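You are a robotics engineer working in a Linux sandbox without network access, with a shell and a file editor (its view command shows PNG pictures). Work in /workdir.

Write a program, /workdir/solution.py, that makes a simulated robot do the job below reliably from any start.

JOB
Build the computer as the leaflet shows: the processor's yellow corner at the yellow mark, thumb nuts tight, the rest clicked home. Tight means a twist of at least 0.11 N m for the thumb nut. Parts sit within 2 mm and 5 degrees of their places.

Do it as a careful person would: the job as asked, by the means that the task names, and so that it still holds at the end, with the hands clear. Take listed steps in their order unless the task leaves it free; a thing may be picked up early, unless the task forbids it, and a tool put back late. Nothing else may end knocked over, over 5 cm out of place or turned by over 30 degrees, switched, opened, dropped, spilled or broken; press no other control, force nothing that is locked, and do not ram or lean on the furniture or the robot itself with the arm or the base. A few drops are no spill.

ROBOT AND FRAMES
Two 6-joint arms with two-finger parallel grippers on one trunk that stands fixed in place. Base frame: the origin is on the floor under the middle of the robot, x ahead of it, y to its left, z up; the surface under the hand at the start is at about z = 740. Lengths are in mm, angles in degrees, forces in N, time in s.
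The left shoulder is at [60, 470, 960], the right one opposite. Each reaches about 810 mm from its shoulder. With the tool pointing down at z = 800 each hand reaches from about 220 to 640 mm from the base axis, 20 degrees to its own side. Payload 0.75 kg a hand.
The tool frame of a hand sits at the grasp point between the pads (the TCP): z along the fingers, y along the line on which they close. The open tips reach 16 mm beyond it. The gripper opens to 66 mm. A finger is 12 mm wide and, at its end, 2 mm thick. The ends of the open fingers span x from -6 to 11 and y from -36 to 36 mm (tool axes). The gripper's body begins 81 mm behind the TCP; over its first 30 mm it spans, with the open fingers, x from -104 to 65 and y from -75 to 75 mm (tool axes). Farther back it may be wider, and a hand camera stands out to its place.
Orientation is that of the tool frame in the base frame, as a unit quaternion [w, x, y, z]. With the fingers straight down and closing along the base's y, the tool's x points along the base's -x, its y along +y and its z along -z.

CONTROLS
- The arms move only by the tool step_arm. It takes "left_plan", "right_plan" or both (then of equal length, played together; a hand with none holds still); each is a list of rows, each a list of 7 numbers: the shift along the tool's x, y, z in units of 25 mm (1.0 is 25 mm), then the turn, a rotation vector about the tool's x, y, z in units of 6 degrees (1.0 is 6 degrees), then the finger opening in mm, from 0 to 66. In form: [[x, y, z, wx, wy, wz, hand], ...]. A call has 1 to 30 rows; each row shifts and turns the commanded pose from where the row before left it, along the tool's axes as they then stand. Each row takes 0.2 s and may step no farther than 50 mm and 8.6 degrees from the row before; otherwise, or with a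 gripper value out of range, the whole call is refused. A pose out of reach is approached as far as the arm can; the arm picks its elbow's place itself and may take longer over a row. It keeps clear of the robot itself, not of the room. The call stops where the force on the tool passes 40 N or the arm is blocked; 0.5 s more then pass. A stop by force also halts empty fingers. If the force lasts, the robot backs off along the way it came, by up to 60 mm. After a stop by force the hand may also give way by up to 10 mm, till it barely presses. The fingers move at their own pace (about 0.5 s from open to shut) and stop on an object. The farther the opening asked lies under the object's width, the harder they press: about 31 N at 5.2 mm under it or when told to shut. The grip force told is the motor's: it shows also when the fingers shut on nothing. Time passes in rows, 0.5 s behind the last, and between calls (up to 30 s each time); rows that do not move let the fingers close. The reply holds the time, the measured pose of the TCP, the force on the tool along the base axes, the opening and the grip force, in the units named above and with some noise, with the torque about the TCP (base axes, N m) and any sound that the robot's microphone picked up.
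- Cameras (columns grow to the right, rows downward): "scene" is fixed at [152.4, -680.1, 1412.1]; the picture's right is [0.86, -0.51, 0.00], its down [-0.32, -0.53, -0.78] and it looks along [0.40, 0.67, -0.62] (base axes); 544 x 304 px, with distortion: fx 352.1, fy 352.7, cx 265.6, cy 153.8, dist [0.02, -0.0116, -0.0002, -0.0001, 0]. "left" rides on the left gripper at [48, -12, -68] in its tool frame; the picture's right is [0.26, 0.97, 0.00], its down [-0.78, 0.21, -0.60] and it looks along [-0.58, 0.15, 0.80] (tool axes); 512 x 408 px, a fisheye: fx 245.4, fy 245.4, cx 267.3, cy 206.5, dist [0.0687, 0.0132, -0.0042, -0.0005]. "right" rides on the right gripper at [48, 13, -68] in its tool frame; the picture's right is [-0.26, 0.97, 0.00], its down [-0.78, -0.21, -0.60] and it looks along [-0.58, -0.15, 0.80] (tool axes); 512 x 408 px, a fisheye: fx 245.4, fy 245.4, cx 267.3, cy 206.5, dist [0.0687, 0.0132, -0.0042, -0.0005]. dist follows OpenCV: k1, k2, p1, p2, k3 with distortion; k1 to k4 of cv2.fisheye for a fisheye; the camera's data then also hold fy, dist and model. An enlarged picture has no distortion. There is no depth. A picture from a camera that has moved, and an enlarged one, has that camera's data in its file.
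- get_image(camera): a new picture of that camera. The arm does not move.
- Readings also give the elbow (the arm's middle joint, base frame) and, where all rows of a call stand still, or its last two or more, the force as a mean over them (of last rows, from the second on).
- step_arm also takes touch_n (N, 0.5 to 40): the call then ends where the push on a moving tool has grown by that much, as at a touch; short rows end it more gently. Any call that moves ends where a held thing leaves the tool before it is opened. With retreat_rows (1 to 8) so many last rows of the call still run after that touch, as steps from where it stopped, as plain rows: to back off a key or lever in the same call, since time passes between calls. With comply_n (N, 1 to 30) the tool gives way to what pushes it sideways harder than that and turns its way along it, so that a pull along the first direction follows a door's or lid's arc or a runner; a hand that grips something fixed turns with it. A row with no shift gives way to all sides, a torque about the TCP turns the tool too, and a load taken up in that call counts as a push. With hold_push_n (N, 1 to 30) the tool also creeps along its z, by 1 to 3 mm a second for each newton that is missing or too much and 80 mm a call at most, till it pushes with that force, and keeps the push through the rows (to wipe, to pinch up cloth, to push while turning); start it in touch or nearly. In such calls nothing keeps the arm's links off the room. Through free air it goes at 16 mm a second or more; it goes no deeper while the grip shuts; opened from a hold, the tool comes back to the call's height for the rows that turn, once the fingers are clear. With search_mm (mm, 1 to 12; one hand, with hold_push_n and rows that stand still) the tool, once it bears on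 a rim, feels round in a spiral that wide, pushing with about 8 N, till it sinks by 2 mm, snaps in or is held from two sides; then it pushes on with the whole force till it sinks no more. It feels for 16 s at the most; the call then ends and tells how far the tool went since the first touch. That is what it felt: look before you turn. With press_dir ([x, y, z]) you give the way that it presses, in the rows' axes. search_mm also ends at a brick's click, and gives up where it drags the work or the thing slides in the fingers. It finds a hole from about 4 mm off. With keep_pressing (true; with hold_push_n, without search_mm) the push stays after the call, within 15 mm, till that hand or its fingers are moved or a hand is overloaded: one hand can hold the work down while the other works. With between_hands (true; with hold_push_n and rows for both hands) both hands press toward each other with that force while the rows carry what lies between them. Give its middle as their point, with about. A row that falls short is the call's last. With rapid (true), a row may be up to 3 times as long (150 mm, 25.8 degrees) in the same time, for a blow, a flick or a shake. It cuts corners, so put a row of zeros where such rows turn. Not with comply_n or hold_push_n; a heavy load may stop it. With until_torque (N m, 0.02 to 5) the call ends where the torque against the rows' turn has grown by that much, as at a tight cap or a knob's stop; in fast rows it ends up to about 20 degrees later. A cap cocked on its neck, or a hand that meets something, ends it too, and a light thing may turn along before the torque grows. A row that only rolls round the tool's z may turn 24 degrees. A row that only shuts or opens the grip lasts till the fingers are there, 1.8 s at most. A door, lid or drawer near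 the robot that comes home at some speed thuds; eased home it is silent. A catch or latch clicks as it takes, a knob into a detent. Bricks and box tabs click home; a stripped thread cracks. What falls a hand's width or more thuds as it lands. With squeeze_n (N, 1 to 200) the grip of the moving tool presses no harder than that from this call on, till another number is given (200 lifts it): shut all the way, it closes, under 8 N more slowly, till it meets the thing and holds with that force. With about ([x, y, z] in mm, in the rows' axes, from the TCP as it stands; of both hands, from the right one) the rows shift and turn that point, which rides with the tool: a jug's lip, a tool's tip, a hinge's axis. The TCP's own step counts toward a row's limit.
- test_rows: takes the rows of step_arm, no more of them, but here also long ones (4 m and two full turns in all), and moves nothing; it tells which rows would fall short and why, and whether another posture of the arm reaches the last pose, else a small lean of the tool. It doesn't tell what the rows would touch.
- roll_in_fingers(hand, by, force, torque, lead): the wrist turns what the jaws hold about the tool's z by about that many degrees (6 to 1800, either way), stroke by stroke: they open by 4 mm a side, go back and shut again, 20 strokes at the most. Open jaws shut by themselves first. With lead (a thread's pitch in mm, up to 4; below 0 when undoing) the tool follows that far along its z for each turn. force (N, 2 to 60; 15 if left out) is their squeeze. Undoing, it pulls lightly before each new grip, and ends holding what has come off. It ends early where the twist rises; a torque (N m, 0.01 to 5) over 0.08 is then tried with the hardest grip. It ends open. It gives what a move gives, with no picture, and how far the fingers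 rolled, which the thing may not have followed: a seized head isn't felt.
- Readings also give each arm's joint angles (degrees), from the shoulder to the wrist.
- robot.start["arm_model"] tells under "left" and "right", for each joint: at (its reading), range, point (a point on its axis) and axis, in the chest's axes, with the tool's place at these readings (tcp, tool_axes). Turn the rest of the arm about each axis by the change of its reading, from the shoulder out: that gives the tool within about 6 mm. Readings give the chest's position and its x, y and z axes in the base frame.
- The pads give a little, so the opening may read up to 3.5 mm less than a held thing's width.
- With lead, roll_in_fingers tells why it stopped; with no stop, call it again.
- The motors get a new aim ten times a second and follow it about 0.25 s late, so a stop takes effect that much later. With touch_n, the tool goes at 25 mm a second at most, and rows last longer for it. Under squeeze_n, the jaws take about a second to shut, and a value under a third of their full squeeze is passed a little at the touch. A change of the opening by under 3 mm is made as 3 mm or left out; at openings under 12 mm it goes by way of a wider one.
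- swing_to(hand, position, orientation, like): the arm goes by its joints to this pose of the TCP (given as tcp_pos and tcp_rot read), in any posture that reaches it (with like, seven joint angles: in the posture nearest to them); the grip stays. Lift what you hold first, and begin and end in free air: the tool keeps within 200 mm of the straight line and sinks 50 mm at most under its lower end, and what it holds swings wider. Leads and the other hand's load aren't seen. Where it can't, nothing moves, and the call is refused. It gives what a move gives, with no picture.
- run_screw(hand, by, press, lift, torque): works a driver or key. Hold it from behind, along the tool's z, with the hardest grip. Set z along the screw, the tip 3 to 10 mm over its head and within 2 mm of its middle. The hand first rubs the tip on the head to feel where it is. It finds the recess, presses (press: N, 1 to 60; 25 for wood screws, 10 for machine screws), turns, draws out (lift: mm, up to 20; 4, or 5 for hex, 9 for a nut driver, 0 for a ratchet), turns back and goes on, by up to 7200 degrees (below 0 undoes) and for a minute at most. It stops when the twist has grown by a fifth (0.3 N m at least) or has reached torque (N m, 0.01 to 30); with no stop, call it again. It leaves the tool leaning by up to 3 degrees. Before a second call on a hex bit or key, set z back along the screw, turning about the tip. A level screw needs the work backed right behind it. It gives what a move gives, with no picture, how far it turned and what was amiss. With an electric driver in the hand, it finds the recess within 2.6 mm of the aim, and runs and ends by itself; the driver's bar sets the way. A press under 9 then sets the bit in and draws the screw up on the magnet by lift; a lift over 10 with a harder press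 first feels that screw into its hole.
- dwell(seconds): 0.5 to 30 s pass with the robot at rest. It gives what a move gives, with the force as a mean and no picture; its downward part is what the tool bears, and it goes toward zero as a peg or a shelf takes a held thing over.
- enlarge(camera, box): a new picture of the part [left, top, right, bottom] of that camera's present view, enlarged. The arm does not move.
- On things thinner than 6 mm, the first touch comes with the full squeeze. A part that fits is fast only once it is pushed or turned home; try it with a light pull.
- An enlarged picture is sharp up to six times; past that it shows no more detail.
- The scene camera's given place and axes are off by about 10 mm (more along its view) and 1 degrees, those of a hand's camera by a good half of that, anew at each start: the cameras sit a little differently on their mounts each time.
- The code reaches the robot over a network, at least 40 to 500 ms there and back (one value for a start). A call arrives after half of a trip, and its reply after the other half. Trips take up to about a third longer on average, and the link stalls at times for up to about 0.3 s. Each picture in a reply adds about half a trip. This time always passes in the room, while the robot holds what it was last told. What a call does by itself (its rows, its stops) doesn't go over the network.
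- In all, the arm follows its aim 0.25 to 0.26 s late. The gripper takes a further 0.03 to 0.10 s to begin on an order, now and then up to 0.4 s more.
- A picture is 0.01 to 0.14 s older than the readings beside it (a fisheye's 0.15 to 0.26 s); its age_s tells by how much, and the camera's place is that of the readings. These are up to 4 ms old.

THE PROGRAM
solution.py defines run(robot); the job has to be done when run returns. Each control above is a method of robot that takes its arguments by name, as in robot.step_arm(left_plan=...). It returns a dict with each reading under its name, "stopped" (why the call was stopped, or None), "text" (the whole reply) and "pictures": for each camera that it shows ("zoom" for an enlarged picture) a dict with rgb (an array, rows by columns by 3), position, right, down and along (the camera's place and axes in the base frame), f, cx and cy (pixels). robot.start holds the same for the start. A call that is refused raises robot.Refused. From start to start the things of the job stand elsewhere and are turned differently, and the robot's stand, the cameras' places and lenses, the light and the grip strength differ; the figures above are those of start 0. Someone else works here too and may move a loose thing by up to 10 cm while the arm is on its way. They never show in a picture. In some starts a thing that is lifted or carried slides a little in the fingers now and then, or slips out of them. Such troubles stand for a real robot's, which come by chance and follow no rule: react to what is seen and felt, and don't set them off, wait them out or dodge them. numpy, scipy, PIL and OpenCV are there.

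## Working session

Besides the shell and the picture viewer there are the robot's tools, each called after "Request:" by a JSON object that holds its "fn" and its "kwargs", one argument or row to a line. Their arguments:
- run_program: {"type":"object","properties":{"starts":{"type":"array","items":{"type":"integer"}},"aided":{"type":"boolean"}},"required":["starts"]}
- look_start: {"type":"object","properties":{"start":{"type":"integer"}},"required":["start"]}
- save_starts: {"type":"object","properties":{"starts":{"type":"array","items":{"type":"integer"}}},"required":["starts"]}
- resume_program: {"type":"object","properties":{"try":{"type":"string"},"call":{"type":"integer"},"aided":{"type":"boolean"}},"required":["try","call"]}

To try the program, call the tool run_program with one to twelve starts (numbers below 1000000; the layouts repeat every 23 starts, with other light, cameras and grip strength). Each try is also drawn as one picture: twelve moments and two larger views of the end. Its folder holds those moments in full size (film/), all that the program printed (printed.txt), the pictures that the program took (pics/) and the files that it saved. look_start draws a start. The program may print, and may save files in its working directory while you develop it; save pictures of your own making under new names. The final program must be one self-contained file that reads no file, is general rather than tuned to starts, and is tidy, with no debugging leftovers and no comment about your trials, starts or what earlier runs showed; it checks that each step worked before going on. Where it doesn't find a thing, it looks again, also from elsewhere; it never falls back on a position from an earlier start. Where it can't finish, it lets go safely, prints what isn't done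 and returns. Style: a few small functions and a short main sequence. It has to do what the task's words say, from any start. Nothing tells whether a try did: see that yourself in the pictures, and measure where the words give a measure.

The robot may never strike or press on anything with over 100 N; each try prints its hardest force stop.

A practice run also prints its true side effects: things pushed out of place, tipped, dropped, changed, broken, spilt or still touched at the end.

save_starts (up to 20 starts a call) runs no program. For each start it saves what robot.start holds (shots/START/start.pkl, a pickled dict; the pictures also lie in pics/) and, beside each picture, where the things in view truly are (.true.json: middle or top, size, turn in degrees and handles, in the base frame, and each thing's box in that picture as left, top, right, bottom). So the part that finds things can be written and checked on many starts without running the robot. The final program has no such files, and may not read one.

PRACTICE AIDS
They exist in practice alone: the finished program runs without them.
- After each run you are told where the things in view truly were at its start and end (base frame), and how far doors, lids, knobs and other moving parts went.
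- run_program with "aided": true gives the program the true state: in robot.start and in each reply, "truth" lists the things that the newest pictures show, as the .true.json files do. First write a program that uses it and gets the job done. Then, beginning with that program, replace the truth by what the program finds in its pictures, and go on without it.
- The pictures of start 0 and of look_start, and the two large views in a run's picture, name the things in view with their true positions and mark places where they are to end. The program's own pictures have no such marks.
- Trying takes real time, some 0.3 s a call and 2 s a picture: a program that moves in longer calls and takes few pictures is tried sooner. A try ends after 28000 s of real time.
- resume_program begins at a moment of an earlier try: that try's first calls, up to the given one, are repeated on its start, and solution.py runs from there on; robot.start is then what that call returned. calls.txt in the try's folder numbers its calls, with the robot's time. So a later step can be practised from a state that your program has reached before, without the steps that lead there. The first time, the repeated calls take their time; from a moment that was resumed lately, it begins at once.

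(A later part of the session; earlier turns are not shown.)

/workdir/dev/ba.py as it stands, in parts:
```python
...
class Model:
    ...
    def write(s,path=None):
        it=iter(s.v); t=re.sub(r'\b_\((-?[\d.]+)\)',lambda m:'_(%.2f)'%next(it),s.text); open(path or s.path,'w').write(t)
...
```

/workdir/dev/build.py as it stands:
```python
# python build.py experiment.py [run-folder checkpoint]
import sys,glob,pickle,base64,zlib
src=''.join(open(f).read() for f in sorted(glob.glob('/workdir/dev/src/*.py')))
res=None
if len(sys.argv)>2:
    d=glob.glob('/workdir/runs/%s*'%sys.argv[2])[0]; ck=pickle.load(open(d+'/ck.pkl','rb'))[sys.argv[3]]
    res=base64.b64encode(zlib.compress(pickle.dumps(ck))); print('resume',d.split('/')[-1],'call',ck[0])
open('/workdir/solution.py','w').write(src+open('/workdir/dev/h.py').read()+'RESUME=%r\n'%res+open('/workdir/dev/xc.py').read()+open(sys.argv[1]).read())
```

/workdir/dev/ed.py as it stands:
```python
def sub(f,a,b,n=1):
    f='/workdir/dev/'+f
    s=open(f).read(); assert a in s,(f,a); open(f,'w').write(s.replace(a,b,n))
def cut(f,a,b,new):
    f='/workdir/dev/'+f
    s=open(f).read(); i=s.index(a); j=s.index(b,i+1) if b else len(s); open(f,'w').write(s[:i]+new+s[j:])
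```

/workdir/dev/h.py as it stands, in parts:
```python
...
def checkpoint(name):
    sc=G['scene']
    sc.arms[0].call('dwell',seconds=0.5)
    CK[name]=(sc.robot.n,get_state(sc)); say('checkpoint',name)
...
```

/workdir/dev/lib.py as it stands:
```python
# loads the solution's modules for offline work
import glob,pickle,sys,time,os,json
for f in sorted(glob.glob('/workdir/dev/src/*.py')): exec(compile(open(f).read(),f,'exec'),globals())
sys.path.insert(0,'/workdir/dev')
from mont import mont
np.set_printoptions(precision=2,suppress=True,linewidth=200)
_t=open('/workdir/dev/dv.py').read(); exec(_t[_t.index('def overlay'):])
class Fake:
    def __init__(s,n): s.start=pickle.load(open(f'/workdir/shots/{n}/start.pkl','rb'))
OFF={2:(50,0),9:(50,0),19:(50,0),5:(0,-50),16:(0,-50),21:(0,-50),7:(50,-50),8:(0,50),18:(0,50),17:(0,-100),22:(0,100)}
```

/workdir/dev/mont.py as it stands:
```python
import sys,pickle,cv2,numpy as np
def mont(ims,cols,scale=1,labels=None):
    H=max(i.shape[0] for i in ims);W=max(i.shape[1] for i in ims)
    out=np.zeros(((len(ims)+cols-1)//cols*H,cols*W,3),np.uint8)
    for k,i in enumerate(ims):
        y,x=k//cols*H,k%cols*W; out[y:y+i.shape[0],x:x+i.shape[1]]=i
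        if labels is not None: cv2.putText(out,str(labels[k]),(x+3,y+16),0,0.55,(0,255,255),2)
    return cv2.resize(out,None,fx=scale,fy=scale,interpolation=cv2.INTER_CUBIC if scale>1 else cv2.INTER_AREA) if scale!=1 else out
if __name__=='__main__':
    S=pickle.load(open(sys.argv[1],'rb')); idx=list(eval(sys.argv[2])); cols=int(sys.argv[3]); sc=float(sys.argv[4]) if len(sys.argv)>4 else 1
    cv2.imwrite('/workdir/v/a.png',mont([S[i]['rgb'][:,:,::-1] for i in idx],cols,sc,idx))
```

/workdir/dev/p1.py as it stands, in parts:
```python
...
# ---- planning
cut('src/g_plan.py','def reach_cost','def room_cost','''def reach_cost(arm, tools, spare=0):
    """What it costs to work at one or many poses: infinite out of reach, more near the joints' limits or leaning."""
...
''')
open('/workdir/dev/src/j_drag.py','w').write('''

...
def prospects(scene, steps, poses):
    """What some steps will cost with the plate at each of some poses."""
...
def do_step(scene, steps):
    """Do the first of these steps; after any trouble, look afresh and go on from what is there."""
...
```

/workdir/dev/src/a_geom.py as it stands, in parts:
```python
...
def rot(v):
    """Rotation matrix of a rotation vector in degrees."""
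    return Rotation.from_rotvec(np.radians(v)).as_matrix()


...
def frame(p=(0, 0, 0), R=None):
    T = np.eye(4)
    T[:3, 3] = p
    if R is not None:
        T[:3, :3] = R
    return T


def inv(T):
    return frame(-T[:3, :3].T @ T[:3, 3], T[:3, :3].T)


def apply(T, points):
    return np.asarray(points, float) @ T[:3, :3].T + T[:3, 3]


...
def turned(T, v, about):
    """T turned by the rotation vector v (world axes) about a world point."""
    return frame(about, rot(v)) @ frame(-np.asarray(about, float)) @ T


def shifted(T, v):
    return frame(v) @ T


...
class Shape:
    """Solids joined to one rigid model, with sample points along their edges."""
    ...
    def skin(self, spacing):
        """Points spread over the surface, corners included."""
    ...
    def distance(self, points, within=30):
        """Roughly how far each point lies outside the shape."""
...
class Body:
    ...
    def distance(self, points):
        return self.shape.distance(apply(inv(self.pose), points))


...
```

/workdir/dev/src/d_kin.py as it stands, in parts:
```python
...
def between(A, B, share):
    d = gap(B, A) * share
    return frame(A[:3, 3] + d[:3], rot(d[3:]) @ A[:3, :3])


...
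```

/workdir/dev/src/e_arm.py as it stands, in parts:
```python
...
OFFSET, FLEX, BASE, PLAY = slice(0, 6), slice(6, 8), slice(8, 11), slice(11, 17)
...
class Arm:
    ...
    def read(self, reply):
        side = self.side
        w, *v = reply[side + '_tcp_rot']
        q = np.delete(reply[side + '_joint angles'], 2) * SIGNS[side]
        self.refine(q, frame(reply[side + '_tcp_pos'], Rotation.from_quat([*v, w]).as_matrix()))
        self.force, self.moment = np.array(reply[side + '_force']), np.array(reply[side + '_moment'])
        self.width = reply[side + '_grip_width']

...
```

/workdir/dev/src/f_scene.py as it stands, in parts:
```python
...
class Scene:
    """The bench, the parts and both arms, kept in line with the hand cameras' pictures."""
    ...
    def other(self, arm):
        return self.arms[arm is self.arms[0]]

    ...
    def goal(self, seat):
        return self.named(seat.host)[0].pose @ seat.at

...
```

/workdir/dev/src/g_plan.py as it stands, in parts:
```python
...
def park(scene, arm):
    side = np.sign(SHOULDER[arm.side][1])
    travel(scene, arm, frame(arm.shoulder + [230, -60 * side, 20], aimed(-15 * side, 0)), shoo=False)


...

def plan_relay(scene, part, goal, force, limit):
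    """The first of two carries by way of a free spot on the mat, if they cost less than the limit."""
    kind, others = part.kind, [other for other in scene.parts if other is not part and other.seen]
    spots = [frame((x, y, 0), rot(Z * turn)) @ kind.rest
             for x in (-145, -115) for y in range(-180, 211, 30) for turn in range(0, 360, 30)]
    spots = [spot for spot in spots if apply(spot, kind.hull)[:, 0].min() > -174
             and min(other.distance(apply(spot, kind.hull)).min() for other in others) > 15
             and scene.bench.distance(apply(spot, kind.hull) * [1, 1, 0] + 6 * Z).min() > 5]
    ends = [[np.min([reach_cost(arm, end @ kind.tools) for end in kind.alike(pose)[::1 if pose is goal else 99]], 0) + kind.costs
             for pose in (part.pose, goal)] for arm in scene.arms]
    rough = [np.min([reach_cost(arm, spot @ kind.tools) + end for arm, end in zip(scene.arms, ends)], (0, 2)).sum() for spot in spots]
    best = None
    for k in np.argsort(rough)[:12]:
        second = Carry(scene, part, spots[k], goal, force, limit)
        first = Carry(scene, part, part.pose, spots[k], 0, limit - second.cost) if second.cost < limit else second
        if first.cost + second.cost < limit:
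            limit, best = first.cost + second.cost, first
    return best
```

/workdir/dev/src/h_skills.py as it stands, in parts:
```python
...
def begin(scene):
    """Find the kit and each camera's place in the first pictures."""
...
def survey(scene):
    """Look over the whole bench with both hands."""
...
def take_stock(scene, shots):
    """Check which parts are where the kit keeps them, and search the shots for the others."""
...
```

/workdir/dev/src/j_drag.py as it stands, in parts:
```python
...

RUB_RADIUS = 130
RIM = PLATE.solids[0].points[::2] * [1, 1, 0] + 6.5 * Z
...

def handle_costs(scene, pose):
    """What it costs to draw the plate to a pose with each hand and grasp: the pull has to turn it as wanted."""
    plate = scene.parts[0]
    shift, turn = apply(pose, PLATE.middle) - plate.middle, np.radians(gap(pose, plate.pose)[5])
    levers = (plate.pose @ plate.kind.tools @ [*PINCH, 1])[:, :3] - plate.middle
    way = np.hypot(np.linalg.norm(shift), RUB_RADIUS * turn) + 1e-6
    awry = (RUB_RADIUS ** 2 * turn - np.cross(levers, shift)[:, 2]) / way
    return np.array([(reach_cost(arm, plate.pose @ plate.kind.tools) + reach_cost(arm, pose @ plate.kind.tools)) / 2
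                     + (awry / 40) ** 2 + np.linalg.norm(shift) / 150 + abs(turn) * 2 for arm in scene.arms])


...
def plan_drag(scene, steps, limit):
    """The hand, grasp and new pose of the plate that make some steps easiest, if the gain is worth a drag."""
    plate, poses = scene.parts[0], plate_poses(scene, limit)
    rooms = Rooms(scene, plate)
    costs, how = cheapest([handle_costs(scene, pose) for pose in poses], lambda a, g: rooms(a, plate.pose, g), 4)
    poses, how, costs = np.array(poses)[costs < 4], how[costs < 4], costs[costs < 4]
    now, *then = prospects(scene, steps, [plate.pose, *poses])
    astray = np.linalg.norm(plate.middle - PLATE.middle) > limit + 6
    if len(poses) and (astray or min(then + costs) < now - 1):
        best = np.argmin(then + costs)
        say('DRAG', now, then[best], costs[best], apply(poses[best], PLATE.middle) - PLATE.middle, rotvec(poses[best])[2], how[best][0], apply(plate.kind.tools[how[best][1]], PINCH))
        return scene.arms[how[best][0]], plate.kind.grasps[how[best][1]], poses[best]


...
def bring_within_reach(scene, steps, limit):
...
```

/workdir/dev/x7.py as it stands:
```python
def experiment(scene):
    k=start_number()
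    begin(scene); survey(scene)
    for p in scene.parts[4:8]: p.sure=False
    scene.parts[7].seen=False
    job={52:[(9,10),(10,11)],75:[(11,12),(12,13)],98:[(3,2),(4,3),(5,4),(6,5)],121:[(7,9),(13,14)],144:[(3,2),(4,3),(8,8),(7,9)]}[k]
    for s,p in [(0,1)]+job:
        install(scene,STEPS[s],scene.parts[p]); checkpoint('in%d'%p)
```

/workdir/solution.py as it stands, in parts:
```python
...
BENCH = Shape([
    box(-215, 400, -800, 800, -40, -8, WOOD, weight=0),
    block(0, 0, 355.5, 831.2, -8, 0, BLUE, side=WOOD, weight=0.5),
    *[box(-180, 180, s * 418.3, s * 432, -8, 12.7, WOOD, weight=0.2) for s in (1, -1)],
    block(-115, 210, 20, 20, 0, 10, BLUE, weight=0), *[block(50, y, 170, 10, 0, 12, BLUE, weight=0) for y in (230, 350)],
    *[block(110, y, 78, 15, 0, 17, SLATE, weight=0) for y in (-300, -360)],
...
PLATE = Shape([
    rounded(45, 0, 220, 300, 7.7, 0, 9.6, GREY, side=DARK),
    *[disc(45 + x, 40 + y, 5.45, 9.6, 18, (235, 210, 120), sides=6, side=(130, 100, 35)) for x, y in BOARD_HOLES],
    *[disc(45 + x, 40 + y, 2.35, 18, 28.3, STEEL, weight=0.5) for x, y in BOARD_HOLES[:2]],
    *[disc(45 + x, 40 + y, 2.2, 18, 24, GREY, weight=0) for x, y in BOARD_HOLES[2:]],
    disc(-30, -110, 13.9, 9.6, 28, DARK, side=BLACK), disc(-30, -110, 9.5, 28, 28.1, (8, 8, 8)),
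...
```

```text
  thumb nut      0.4 left  tilt 30 az -24 cam dn off [ 0.  0. 37.] margin 14.5 room 5.4 0.7s
  processor      1.8 left  tilt 45 az 6 cam up off [0. 0. 8.] margin 6.1 room 2.5 0.5s
  cooler         1.7 left  tilt 50 az -84 cam dn off [ 0.  0. 25.] margin 3.0 room 3.3 0.1s
  thumb nut      0.6 left  tilt 40 az -24 cam up off [ 0.  0. 38.] margin 9.8 room 5.4 0.4s
  thumb nut      0.2 left  tilt 20 az -39 cam dn off [ 0.  0. 37.] margin 14.0 room 5.7 0.1s
   heat sink relay ('right', np.float64(0.03923694944385428), array([-145.,    0.,    0.,    0.,    0.,    0.]), np.float64(1.1147785620771236)) 7.3s
  fan            3.8 left  tilt 40 az 6 cam dn off [ 0. -7. 13.] margin 7.0 room 3.0 0.1s
     DRAG 20.48 3.51 1.2 [-32. -20.   0.] -6.0 1 [  65.   -126.     25.83]
   drag plan 4s
   drag plan 4s
  memory stick   0.9 right tilt 40 az -6 cam up off [ 0.  0. 26.] margin 8.3 room 5.5 0.2s
  memory stick   0.9 right tilt 30 az -6 cam dn off [ 0.  0. 31.] margin 9.5 room 2.7 0.1s
  sound card     0.5 right tilt 35 az 84 cam up off [ 0. -5. 43.] margin 11.4 room 5.5 0.0s
  graphics card  0.5 right tilt 35 az 84 cam up off [ 0.  0. 55.] margin 10.8 room 5.5 0.0s
  power button   0.3 right tilt 0 az 0 cam dn off [ 0.  0. 23.] margin 22.5 room 3.6 1.2s
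  drive          0.3 right tilt 25 az -6 cam dn off [ 0.  0. 85.] margin 15.5 room 5.5 0.1s
  drive          0.2 right tilt 15 az -6 cam dn off [ 0.  0. 84.] margin 14.8 room 5.5 0.0s
(50, -50)
  motherboard    1.0 left  tilt 50 az 0 cam dn off [12. 88. 15.] margin 6.4 room 5.5 0.0s
     DRAG 61.73 22.98 2.08 [-16.  50.   0.] 12.0 1 [ 125.   -126.     26.04]
   drag plan 5s
     DRAG 22.98 18.36 1.57 [ 0. 10.  0.] 18.0 1 [  65.   -126.     25.83]
   drag plan 4s
  thumb nut      0.0 right tilt 0 az 0 cam dn off [ 0.  0. 36.] margin 14.8 room 5.4 1.5s
  thumb nut      0.6 left  tilt 40 az -12 cam up off [ 0.  0. 38.] margin 11.6 room 5.4 0.6s
   processor relay ('left', np.float64(1.266058226471364), array([-145.,  180.,    0.,    0.,    0.,   30.]), np.float64(5.450899769250052)) 3.6s
  cooler         4.3 left  tilt 45 az -72 cam dn off [ 0. 20. 25.] margin 0.3 room 4.5 0.2s
   cooler relay None 0.3s
  thumb nut      0.6 right tilt 40 az 48 cam up off [ 0.  0. 38.] margin 9.0 room 5.4 0.2s
  thumb nut      0.4 left  tilt 30 az -42 cam dn off [ 0.  0. 37.] margin 9.9 room 5.4 0.1s
   heat sink relay ('right', np.float64(0.02987047420063269), array([-145.,   30.,    0.,    0.,    0.,    0.]), np.float64(1.3976000128152777)) 3.4s
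  fan            1.7 right tilt 55 az 18 cam up off [-7.  0. 12.] margin 7.7 room 5.5 0.0s
     DRAG 7.0 2.34 0.81 [-32. -20.   0.] 6.0 1 [ -30. -110.   20.]
   drag plan 3s
   drag plan 3s
  memory stick   0.5 right tilt 30 az 6 cam up off [ 0.  0. 26.] margin 15.9 room 3.3 0.3s
  memory stick   0.6 right tilt 20 az 6 cam dn off [ 0.  0. 30.] margin 12.3 room 2.9 0.2s
  sound card     0.2 right tilt 15 az 96 cam up off [ 0. -5. 42.] margin 14.2 room 5.5 0.0s
  graphics card  0.3 right tilt 20 az 96 cam up off [ 0.  0. 54.] margin 13.1 room 5.5 0.0s
  power button   0.3 right tilt 0 az 0 cam dn off [ 0.  0. 23.] margin 26.0 room 3.6 1.1s
  drive          0.2 right tilt 20 az 6 cam dn off [ 0.  0. 84.] margin 16.1 room 5.5 0.1s
  drive          0.2 right tilt 15 az 6 cam dn off [ 0.  0. 84.] margin 15.3 room 5.5 0.0s
(0, 100)
  motherboard    0.0 left  tilt 0 az 0 cam dn off [12. 88. 13.] margin 14.2 room 5.5 0.0s
   drag plan 5s
  thumb nut      0.1 left  tilt 10 az -45 cam dn off [ 0.  0. 36.] margin 18.1 room 5.5 2.0s
  thumb nut      0.2 left  tilt 20 az 0 cam up off [ 0.  0. 37.] margin 15.7 room 5.5 0.9s
  processor      1.2 left  tilt 15 az 0 cam up off [0. 0. 7.] margin 9.0 room 2.5 1.1s
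  cooler         0.4 left  tilt 25 az -90 cam up off [ 0.  0. 25.] margin 8.8 room 5.5 0.0s
  thumb nut      0.3 left  tilt 20 az -30 cam dn off [ 0.  0. 37.] margin 9.3 room 5.5 0.4s
  thumb nut      0.1 left  tilt 10 az -45 cam dn off [ 0.  0. 36.] margin 16.5 room 5.5 0.1s
  heat sink      1.1 left  tilt 25 az -90 cam up off [ 0. 24. 13.] margin 23.2 room 3.0 0.5s
  fan            0.3 left  tilt 20 az 0 cam up off [ 0.  0. 12.] margin 16.1 room 4.2 0.0s
     DRAG 30.73 9.76 1.31 [-16. -30.   0.] 6.0 1 [ -30.   -110.     21.41]
   drag plan 4s
   drag plan 4s
  memory stick   4.0 right tilt 50 az 6 cam dn off [-15.   0.  31.] margin 3.9 room 5.5 1.2s
  memory stick   3.3 right tilt 30 az 6 cam up off [-30.   0.  31.] margin 4.9 room 1.8 0.3s
  sound card     1.6 right tilt 45 az 96 cam up off [  0. -20.  43.] margin 7.3 room 5.5 0.0s
  graphics card  2.0 right tilt 45 az 96 cam up off [  0. -30.  55.] margin 7.6 room 5.5 0.0s
  power button   0.3 right tilt 0 az 0 cam dn off [ 0.  0. 23.] margin 13.1 room 3.6 1.0s
  drive          0.6 right tilt 40 az 6 cam up off [ 0.  0. 85.] margin 12.5 room 5.5 0.1s
  drive          0.4 right tilt 30 az 6 cam up off [ 0.  0. 85.] margin 13.4 room 5.5 0.0s
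(0, -100)
  motherboard    1.2 left  tilt 45 az 0 cam dn off [ 2. 88. 15.] margin 5.8 room 5.3 0.0s
     DRAG 21.62 5.76 0.37 [-16. -30.   0.] 0.0 1 [ -30. -110.   20.]
   drag plan 6s
   drag plan 6s
  thumb nut      0.0 right tilt 0 az 0 cam dn off [ 0.  0. 36.] margin 36.4 room 5.4 2.0s
  thumb nut      0.7 right tilt 40 az 30 cam up off [ 0.  0. 38.] margin 6.9 room 5.4 0.7s
  processor      1.4 right tilt 30 az 90 cam up off [0. 0. 7.] margin 8.1 room 2.5 0.5s
   cooler relay ('left', np.float64(0.01890238618443043), array([-115.,  150.,    0.,    0.,    0.,  120.]), np.float64(0.6124283099203218)) 0.3s
  thumb nut      0.1 right tilt 10 az 45 cam dn off [ 0.  0. 36.] margin 15.7 room 5.5 0.5s
  thumb nut      0.4 right tilt 30 az 30 cam dn off [ 0.  0. 37.] margin 16.0 room 5.4 0.1s
  heat sink      1.7 right tilt 5 az 90 cam dn off [  0. -12.  11.] margin 10.7 room 0.5 1.5s
  fan            0.3 right tilt 20 az 0 cam up off [ 0.  0. 12.] margin 13.5 room 4.2 0.0s
   drag plan 3s
  memory stick   0.5 right tilt 30 az 0 cam up off [ 0.  0. 26.] margin 27.1 room 3.3 0.7s
  memory stick   0.4 right tilt 10 az 0 cam dn off [ 0.  0. 30.] margin 21.5 room 3.0 0.2s
  sound card     0.0 right tilt 0 az 0 cam dn off [ 0. -5. 41.] margin 20.1 room 5.5 0.0s
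  graphics card  0.0 right tilt 0 az 0 cam dn off [ 0.  0. 53.] margin 18.9 room 5.5 0.0s
  power button   0.3 right tilt 0 az 0 cam dn off [ 0.  0. 23.] margin 35.9 room 3.6 1.2s
  drive          0.0 right tilt 0 az 0 cam dn off [ 0.  0. 83.] margin 17.1 room 4.2 0.1s
  drive          0.2 right tilt 15 az 0 cam dn off [ 0.  0. 84.] margin 31.6 room 5.5 0.0s
(0, 50)
  motherboard    0.1 left  tilt 5 az 0 cam dn off [12. 88. 13.] margin 11.5 room 5.5 0.0s
   drag plan 5s
  thumb nut      0.1 right tilt 10 az 45 cam dn off [ 0.  0. 36.] margin 16.2 room 5.5 1.3s
  thumb nut      0.3 left  tilt 20 az -45 cam up off [ 0.  0. 37.] margin 10.0 room 5.4 0.6s
  processor      1.3 left  tilt 30 az 0 cam up off [0. 0. 7.] margin 9.3 room 2.5 0.6s
  cooler         0.9 left  tilt 40 az -90 cam up off [ 0.  0. 25.] margin 5.5 room 5.5 0.0s
  thumb nut      0.4 left  tilt 30 az -30 cam dn off [ 0.  0. 37.] margin 8.9 room 5.4 0.3s
  thumb nut      0.2 left  tilt 10 az -15 cam up off [ 0.  0. 36.] margin 9.3 room 5.5 0.0s
  heat sink      1.5 left  tilt 35 az -90 cam dn off [ 0. 24. 13.] margin 19.8 room 2.9 0.3s
  fan            0.5 left  tilt 30 az -0 cam up off [ 0.  0. 12.] margin 13.0 room 4.8 0.0s
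     DRAG 9.43 3.65 0.37 [-16. -30.   0.] 0.0 1 [ -30. -110.   20.]
   drag plan 4s
   drag plan 4s
  memory stick   0.9 right tilt 40 az 0 cam up off [ 0.  0. 26.] margin 8.2 room 5.5 0.2s
  memory stick   1.0 right tilt 30 az 0 cam dn off [ 0.  0. 31.] margin 9.0 room 2.7 0.1s
  sound card     0.5 right tilt 35 az 90 cam up off [ 0. -5. 43.] margin 11.1 room 5.5 0.0s
  graphics card  0.6 right tilt 35 az 90 cam up off [ 0.  0. 55.] margin 10.0 room 5.5 0.0s
  power button   0.3 right tilt 0 az 0 cam dn off [ 0.  0. 23.] margin 22.1 room 3.6 1.1s
  drive          0.3 right tilt 25 az 0 cam up off [ 0.  0. 85.] margin 15.5 room 5.5 0.1s
  drive          0.2 right tilt 15 az 0 cam up off [ 0.  0. 84.] margin 14.6 room 5.5 0.0s
(0, -50)
  motherboard    0.4 left  tilt 25 az 0 cam up off [12. 88. 15.] margin 8.4 room 5.5 0.0s
     DRAG 26.47 6.56 1.09 [-8. 50.  0.] 12.0 1 [ 125.   -126.     25.83]
   drag plan 6s
   drag plan 6s
  thumb nut      0.0 right tilt 0 az 0 cam dn off [ 0.  0. 36.] margin 20.0 room 5.4 1.6s
  thumb nut      0.2 left  tilt 20 az -33 cam dn off [ 0.  0. 37.] margin 14.3 room 5.7 0.6s
  processor      1.5 left  tilt 35 az -78 cam dn off [0. 0. 7.] margin 7.2 room 2.5 0.3s
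  cooler         0.5 left  tilt 35 az -78 cam up off [ 0.  0. 25.] margin 9.9 room 5.5 0.0s
  thumb nut      0.5 right tilt 30 az 27 cam up off [ 0.  0. 37.] margin 7.5 room 5.4 0.2s
  thumb nut      0.2 left  tilt 10 az -18 cam up off [ 0.  0. 36.] margin 9.2 room 5.5 0.0s
   heat sink relay ('right', np.float64(0.019642905303735046), array([-145.,   60.,    0.,    0.,    0.,    0.]), np.float64(1.090651927693063)) 7.1s
  fan            1.7 left  tilt 50 az -78 cam dn off [ 0.  7. 13.] margin 15.8 room 5.5 0.0s
     DRAG 3.06 1.77 0.43 [-24.   0.   0.] 12.0 1 [ -30. -110.   20.]
   drag plan 3s
   drag plan 3s
  memory stick   0.5 right tilt 30 az 12 cam up off [ 0.  0. 26.] margin 20.3 room 3.3 0.4s
  memory stick   0.5 right tilt 15 az 12 cam dn off [ 0.  0. 30.] margin 13.7 room 2.9 0.2s
  sound card     0.1 right tilt 5 az 102 cam up off [ 0. -5. 41.] margin 14.9 room 5.5 0.0s
  graphics card  0.1 right tilt 10 az 102 cam up off [ 0.  0. 54.] margin 14.3 room 5.5 0.0s
  power button   0.3 right tilt 0 az 0 cam dn off [ 0.  0. 23.] margin 29.0 room 3.6 1.2s
  drive          0.2 right tilt 15 az 12 cam dn off [ 0.  0. 84.] margin 16.6 room 5.5 0.1s
  drive          0.1 right tilt 10 az 12 cam dn off [ 0.  0. 84.] margin 14.8 room 4.4 0.0s
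```

```bash
cd /workdir/dev; cat > t44.py <<'E'
exec(open('lib.py').read())
def say(*a): pass
off=(50,-50)
for nofan in (int(sys.argv[1]),):
    sc=Scene(Fake(29))
    for a in sc.arms: a.errors[BASE]-=[*off,0]
    sc.parts[1].pose=sc.goal(STEPS[0]); sc.parts[1].fitted=True
    for p in sc.parts[4:8]: p.pose=shifted(p.pose,[-70,0,0])
    if nofan: sc.parts[8].pose=shifted(sc.parts[8].pose,[-30,-40,0])
    plate=sc.parts[0]; things=[sc.bench]+[p for p in sc.parts if not p.fitted]
    for turn in (0,6,12,18,24,30):
        poses=[turned(frame((x, y, 0)), Z * turn, PLATE.middle + [x, y, 0]) for x in range(-48,9,4) for y in range(-30,80,6)]
        poses=[p for p in poses if all(t.distance(apply(p,RIM)).min()>2.5 for t in things)]
        if not poses: continue
        c=prospects(sc,STEPS[3:5],poses)
        print(nofan,turn,len(poses),*['%s %.1f;'%((apply(poses[k],PLATE.middle)-PLATE.middle)[:2],c[k]) for k in np.argsort(c)[:4]])
E
python t44.py 0 > /tmp/a.txt & python t44.py 1; wait; cat /tmp/a.txt
```

```text
1 0 257 [-36.  72.] 7.1; [-48. -30.] 7.1; [-48. -24.] 7.9; [-44. -30.] 8.1;
1 6 196 [-40.  54.] 5.3; [-36.  54.] 6.7; [-28.  60.] 7.4; [-40.  48.] 7.8;
1 12 141 [-28.  54.] 3.2; [-28.  48.] 3.6; [-24.  54.] 3.7; [-28.  42.] 4.2;
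1 18 94 [-44.  36.] 2.1; [-32.  48.] 2.1; [-32.  42.] 2.3; [-16.  48.] 2.7;
1 24 64 [-44.  42.] 1.7; [-40.  42.] 1.8; [-44.  18.] 2.0; [-48.   6.] 2.1;
1 30 46 [-48.  18.] 1.7; [-44.  18.] 1.8; [-48.  12.] 1.8; [-28.  36.] 1.8;
0 0 162 [-24.  72.] 17.3; [-20.  72.] 17.5; [-24.  66.] 17.7; [-16.  72.] 17.9;
0 6 179 [-36.  54.] 6.7; [-28.  60.] 7.4; [-32.  54.] 8.5; [-24.  60.] 9.4;
0 12 140 [-28.  54.] 3.2; [-28.  48.] 3.6; [-24.  54.] 3.7; [-28.  42.] 4.2;
0 18 91 [-44.  36.] 2.1; [-32.  48.] 2.1; [-32.  42.] 2.3; [-16.  48.] 2.7;
0 24 61 [-44.  42.] 1.7; [-40.  42.] 1.8; [-44.  18.] 2.0; [-48.   6.] 2.1;
0 30 46 [-48.  18.] 1.7; [-44.  18.] 1.8; [-48.  12.] 1.8; [-28.  36.] 1.8;
```

```bash
cd /workdir/dev; cat > p2.py <<'E'
from ed import *
cut('src/j_drag.py','RUB_RADIUS = 130','def handle_costs','''RUB_RADIUS, LEEWAY = 130, 38
FIXTURES = Shape(BENCH.solids[4:]).skin(6)


def strayed(pose):
    return np.linalg.norm(apply(pose, PLATE.middle) - PLATE.middle)


def plate_poses(scene, limit):
    """The poses within a distance from its first place to which the plate can slide without meeting anything."""
    plate = scene.parts[0]
    points = np.vstack([FIXTURES] + [apply(part.pose, part.kind.skin) for part in scene.parts if part.seen and not part.fitted])
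    points = points[(points[:, 2] < 30) & (np.abs(points[:, 1] - 25) < 250)]
    poses = [turned(frame((x, y, 0)), Z * turn, PLATE.middle + [x, y, 0])
             for turn, x, y in product(range(-6, 19, 6), range(-44, 1, 4), range(-34, 77, 10))]
    return [pose for pose in poses if strayed(pose) <= limit
            and all(PLATE.distance(apply(inv(between(plate.pose, pose, share)), points), 4).min() > 3 for share in (1, 0.6))]


''')
sub('src/j_drag.py',"+ np.linalg.norm(shift) / 150 + abs(turn) * 2 for arm","+ np.linalg.norm(shift) / 150 + abs(turn) * 2 for arm")
cut('src/j_drag.py',"    now, *then = prospects","        say('DRAG'",'''    now, *then = prospects(scene, steps, [plate.pose, *poses]) + [1.5 * (strayed(pose) > LEEWAY) for pose in (plate.pose, *poses)]
    if len(poses) and (strayed(plate.pose) > limit + 6 or min(then + costs) < now - 2):
        best = np.argmin(then + costs)
''')
open('x8.py','w').write('''def experiment(scene):
    begin(scene); take_stock(scene,survey(scene))
    for k,seat in enumerate(STEPS[:LAST]):
        if k in (1,9): bring_within_reach(scene,STEPS[1:9] if k==1 else STEPS[9:],100 if k==1 else LEEWAY)
        ok=do_step(scene,STEPS[k:]); say('STEP',k,ok,'wall %.0f cpu %.0f'%(time.time()-T0,time.process_time())); checkpoint('s%d'%k)
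        if not ok: break
    for arm in scene.arms: park(scene,arm)
T0=time.time()
LAST=3
''')
E
python p2.py; python t43.py '[(0,0),(50,0),(50,-50)]' > /tmp/a.txt 2>&1 & python t43.py '[(0,100),(0,-100),(0,-50)]' > /tmp/b.txt 2>&1; wait; grep -E "^\(|DRAG|drag plan|proc|cooler|sink|fan|memory|Error" /tmp/a.txt /tmp/b.txt -h; python build.py x8.py
```

```text
(0, 0)
     DRAG 10.68 5.31 0.64 [-24.  26.   0.] 0.0 1 [110.   -92.    25.83]
   drag plan 6s
   drag plan 7s
  processor      1.3 left  tilt 30 az 0 cam up off [0. 0. 7.] margin 9.3 room 2.5 0.8s
  cooler         0.6 left  tilt 35 az -90 cam up off [ 0.  0. 25.] margin 7.7 room 5.5 0.0s
   heat sink relay ('right', np.float64(0.01798664989458281), array([-145.,    0.,    0.,    0.,    0.,    0.]), np.float64(1.1015869864588745)) 11.0s
   fan relay ('right', np.float64(0.01728192769755074), array([-145.,  -60.,    0.,   -0.,   -0.,  -90.]), np.float64(0.40911469838660897)) 0.6s
   drag plan 4s
  memory stick   0.9 right tilt 40 az 0 cam up off [ 0.  0. 26.] margin 8.3 room 5.5 0.2s
  memory stick   0.9 right tilt 30 az 0 cam dn off [ 0.  0. 31.] margin 9.3 room 2.7 0.1s
(50, 0)
     DRAG 50.55 7.91 2.69 [-36.  46.   0.] 6.0 1 [110.   -92.    26.04]
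   drag plan 5s
   drag plan 5s
  processor      1.6 left  tilt 35 az 6 cam up off [0. 0. 7.] margin 7.0 room 2.5 0.7s
  cooler         0.7 left  tilt 40 az -84 cam up off [ 0.  0. 25.] margin 7.2 room 5.5 0.0s
   heat sink relay ('right', np.float64(0.03923694944385428), array([-145.,    0.,    0.,    0.,    0.,    0.]), np.float64(1.1037907204314195)) 9.8s
   fan relay ('right', np.float64(0.017642474556180246), array([-145.,  -90.,    0.,   -0.,   -0.,  -90.]), np.float64(0.9849454903255443)) 1.6s
     DRAG 11.99 3.4 0.89 [-28. -24.   0.] 0.0 1 [  65.   -126.     25.83]
   drag plan 4s
   drag plan 4s
  memory stick   0.7 right tilt 40 az -0 cam up off [ 0.  0. 26.] margin 10.2 room 5.5 0.2s
  memory stick   0.9 right tilt 30 az -0 cam dn off [ 0.  0. 31.] margin 10.0 room 2.7 0.1s
(50, -50)
     DRAG 61.73 25.06 0.7 [-24.  66.   0.] 0.0 1 [  95.   -126.     25.83]
   drag plan 5s
     DRAG 25.06 11.26 1.08 [-12.   6.   0.] 18.0 1 [ -30. -110.   20.]
   drag plan 6s
   processor relay ('left', np.float64(1.266058226471364), array([-145.,  180.,    0.,    0.,    0.,   30.]), np.float64(3.9127978238711534)) 4.9s
  cooler         2.4 left  tilt 45 az -72 cam dn off [ 0. 20. 25.] margin 3.7 room 4.5 0.2s
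   heat sink relay ('right', np.float64(0.02987047420063269), array([-145.,   30.,    0.,    0.,    0.,    0.]), np.float64(1.3244438956592954)) 3.6s
  fan            1.1 right tilt 50 az 18 cam up off [ 0.  0. 13.] margin 8.1 room 5.5 0.0s
   drag plan 3s
  memory stick   0.6 right tilt 35 az 18 cam up off [ 0.  0. 26.] margin 11.2 room 4.9 0.2s
  memory stick   0.9 right tilt 30 az 18 cam dn off [ 0.  0. 31.] margin 9.4 room 2.7 0.1s
(0, 100)
   drag plan 5s
  processor      1.2 left  tilt 15 az 0 cam up off [0. 0. 7.] margin 9.0 room 2.5 1.1s
  cooler         0.4 left  tilt 25 az -90 cam up off [ 0.  0. 25.] margin 8.8 room 5.5 0.0s
  heat sink      1.1 left  tilt 25 az -90 cam up off [ 0. 24. 13.] margin 23.2 room 3.0 0.5s
  fan            0.3 left  tilt 20 az 0 cam up off [ 0.  0. 12.] margin 16.1 room 4.2 0.0s
     DRAG 30.73 8.98 0.94 [-16. -34.   0.] 6.0 1 [ -30.   -110.     21.41]
   drag plan 4s
   drag plan 5s
  memory stick   3.3 right tilt 40 az 6 cam dn off [-30.   0.  31.] margin 5.1 room 5.5 1.1s
  memory stick   2.8 right tilt 30 az 6 cam up off [-30.   0.  31.] margin 6.1 room 1.8 0.2s
(0, -100)
     DRAG 21.62 5.76 0.32 [-20. -24.   0.] 0.0 1 [ -30. -110.   20.]
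   drag plan 6s
   drag plan 7s
  processor      1.4 right tilt 30 az 90 cam up off [0. 0. 7.] margin 8.3 room 2.5 0.5s
   cooler relay None 0.1s
  heat sink      1.7 right tilt 5 az 90 cam dn off [  0. -12.  11.] margin 10.5 room 0.5 1.5s
  fan            0.3 right tilt 20 az 0 cam up off [ 0.  0. 12.] margin 13.3 room 4.2 0.0s
   drag plan 4s
  memory stick   0.5 right tilt 30 az 0 cam up off [ 0.  0. 26.] margin 27.5 room 3.3 0.7s
  memory stick   0.4 right tilt 10 az 0 cam dn off [ 0.  0. 30.] margin 21.5 room 3.0 0.1s
(0, -50)
     DRAG 26.47 6.24 1.87 [-12.  36.   0.] 12.0 1 [125.   -92.    25.83]
   drag plan 6s
   drag plan 7s
  processor      1.6 left  tilt 35 az -78 cam dn off [0. 0. 7.] margin 5.8 room 2.5 0.3s
  cooler         0.5 left  tilt 35 az -78 cam up off [ 0.  0. 25.] margin 8.6 room 5.5 0.0s
   heat sink relay ('right', np.float64(0.019642905303735046), array([-145.,   60.,    0.,    0.,    0.,    0.]), np.float64(1.091963732588903)) 7.1s
  fan            1.2 right tilt 50 az 12 cam up off [ 0.  0. 13.] margin 7.3 room 5.5 0.0s
   drag plan 4s
  memory stick   0.5 right tilt 30 az 12 cam up off [ 0.  0. 26.] margin 12.8 room 3.3 0.3s
  memory stick   0.6 right tilt 25 az 12 cam dn off [ 0.  0. 31.] margin 12.3 room 2.8 0.1s
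```

```bash
cd /workdir/dev; cat > p3.py <<'E'
from ed import *
cut('src/g_plan.py','def plan_relay','    ends = [[np.min','''def free_spots(scene, part):
    """Some poses in which a part can rest on the near side of the mat, with room round it."""
    kind, rng = part.kind, np.random.default_rng(0)
    points = np.vstack([FIXTURES] + [apply(other.pose, other.kind.skin) for other in scene.parts if other.seen and other is not part])
    points = points[(points[:, 0] < 20) & (points[:, 2] < 45)]
    spots = [frame((x, y, 0), rot(Z * turn)) @ kind.rest for x, y, turn in rng.uniform((-165, -240, 0), (-85, 280, 360), (1500, 3))]
    feet = kind.hull[apply(kind.rest, kind.hull)[:, 2] < 2]
    return [spot for spot in spots if apply(spot, feet)[:, 0].min() > -172
            and kind.shape.distance(apply(inv(spot), points), 8).min() > 6][:300]


def plan_relay(scene, part, goal, force, limit):
    """The first of two carries by way of a free spot on the mat, if they cost less than the limit."""
    kind, spots = part.kind, free_spots(scene, part)
''')
sub('src/j_drag.py',"FIXTURES = Shape(BENCH.solids[4:]).skin(6)\n","")
sub('src/g_plan.py',"BALL = ","FIXTURES = Shape(BENCH.solids[4:]).skin(6)\nBALL = ")
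sub('src/g_plan.py',"    for k in np.argsort(rough)[:12]:\n","    for k in np.argsort(rough)[:25]:\n        if rough[k] > limit - (1.5 if best else 0):\n            break\n")
E
python p3.py; python t43.py '[(0,0),(50,-50)]' > /tmp/a.txt 2>&1 & python t43.py '[(0,-100),(0,-50)]' > /tmp/b.txt 2>&1; wait; grep -E "^\(|DRAG|relay|Error" /tmp/a.txt /tmp/b.txt -h; python build.py x8.py
```

```text
(0, 0)
     DRAG 10.68 5.31 0.64 [-24.  26.   0.] 0.0 1 [110.   -92.    25.83]
   heat sink relay ('right', np.float64(0.018050733360922805), array([-150.49,    4.22,    0.  ,    0.  ,    0.  ,   -2.82]), np.float64(1.089853322196768)) 2.2s
   fan relay ('right', np.float64(0.01728875461046421), array([-142.73,  -56.2 ,    0.  ,    0.  ,    0.  ,   10.62]), np.float64(0.5062592917729801)) 0.6s
(50, -50)
     DRAG 61.73 25.06 0.7 [-24.  66.   0.] 0.0 1 [  95.   -126.     25.83]
     DRAG 25.06 11.26 1.08 [-12.   6.   0.] 18.0 1 [ -30. -110.   20.]
   processor relay ('left', np.float64(1.3723992433062389), array([-149.06,   60.64,    0.  ,    0.  ,    0.  ,   97.39]), np.float64(3.8187031856380456)) 10.2s
   heat sink relay ('right', np.float64(0.016722445134721837), array([-147.16,  -12.11,    0.  ,   -0.  ,   -0.  , -160.53]), np.float64(1.533124738221215)) 0.8s
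(0, -100)
     DRAG 21.62 5.76 0.32 [-20. -24.   0.] 0.0 1 [ -30. -110.   20.]
   cooler relay ('left', np.float64(0.016593941481986858), array([-146.7 ,  161.85,    0.  ,    0.  ,    0.  ,  -86.2 ]), np.float64(0.37633480833570815)) 0.4s
(0, -50)
     DRAG 26.47 6.24 1.87 [-12.  36.   0.] 12.0 1 [125.   -92.    25.83]
   heat sink relay ('right', np.float64(0.016843483942096508), array([-148.51,   33.19,    0.  ,    0.  ,    0.  ,   -0.32]), np.float64(1.0915026913330454)) 1.8s
```

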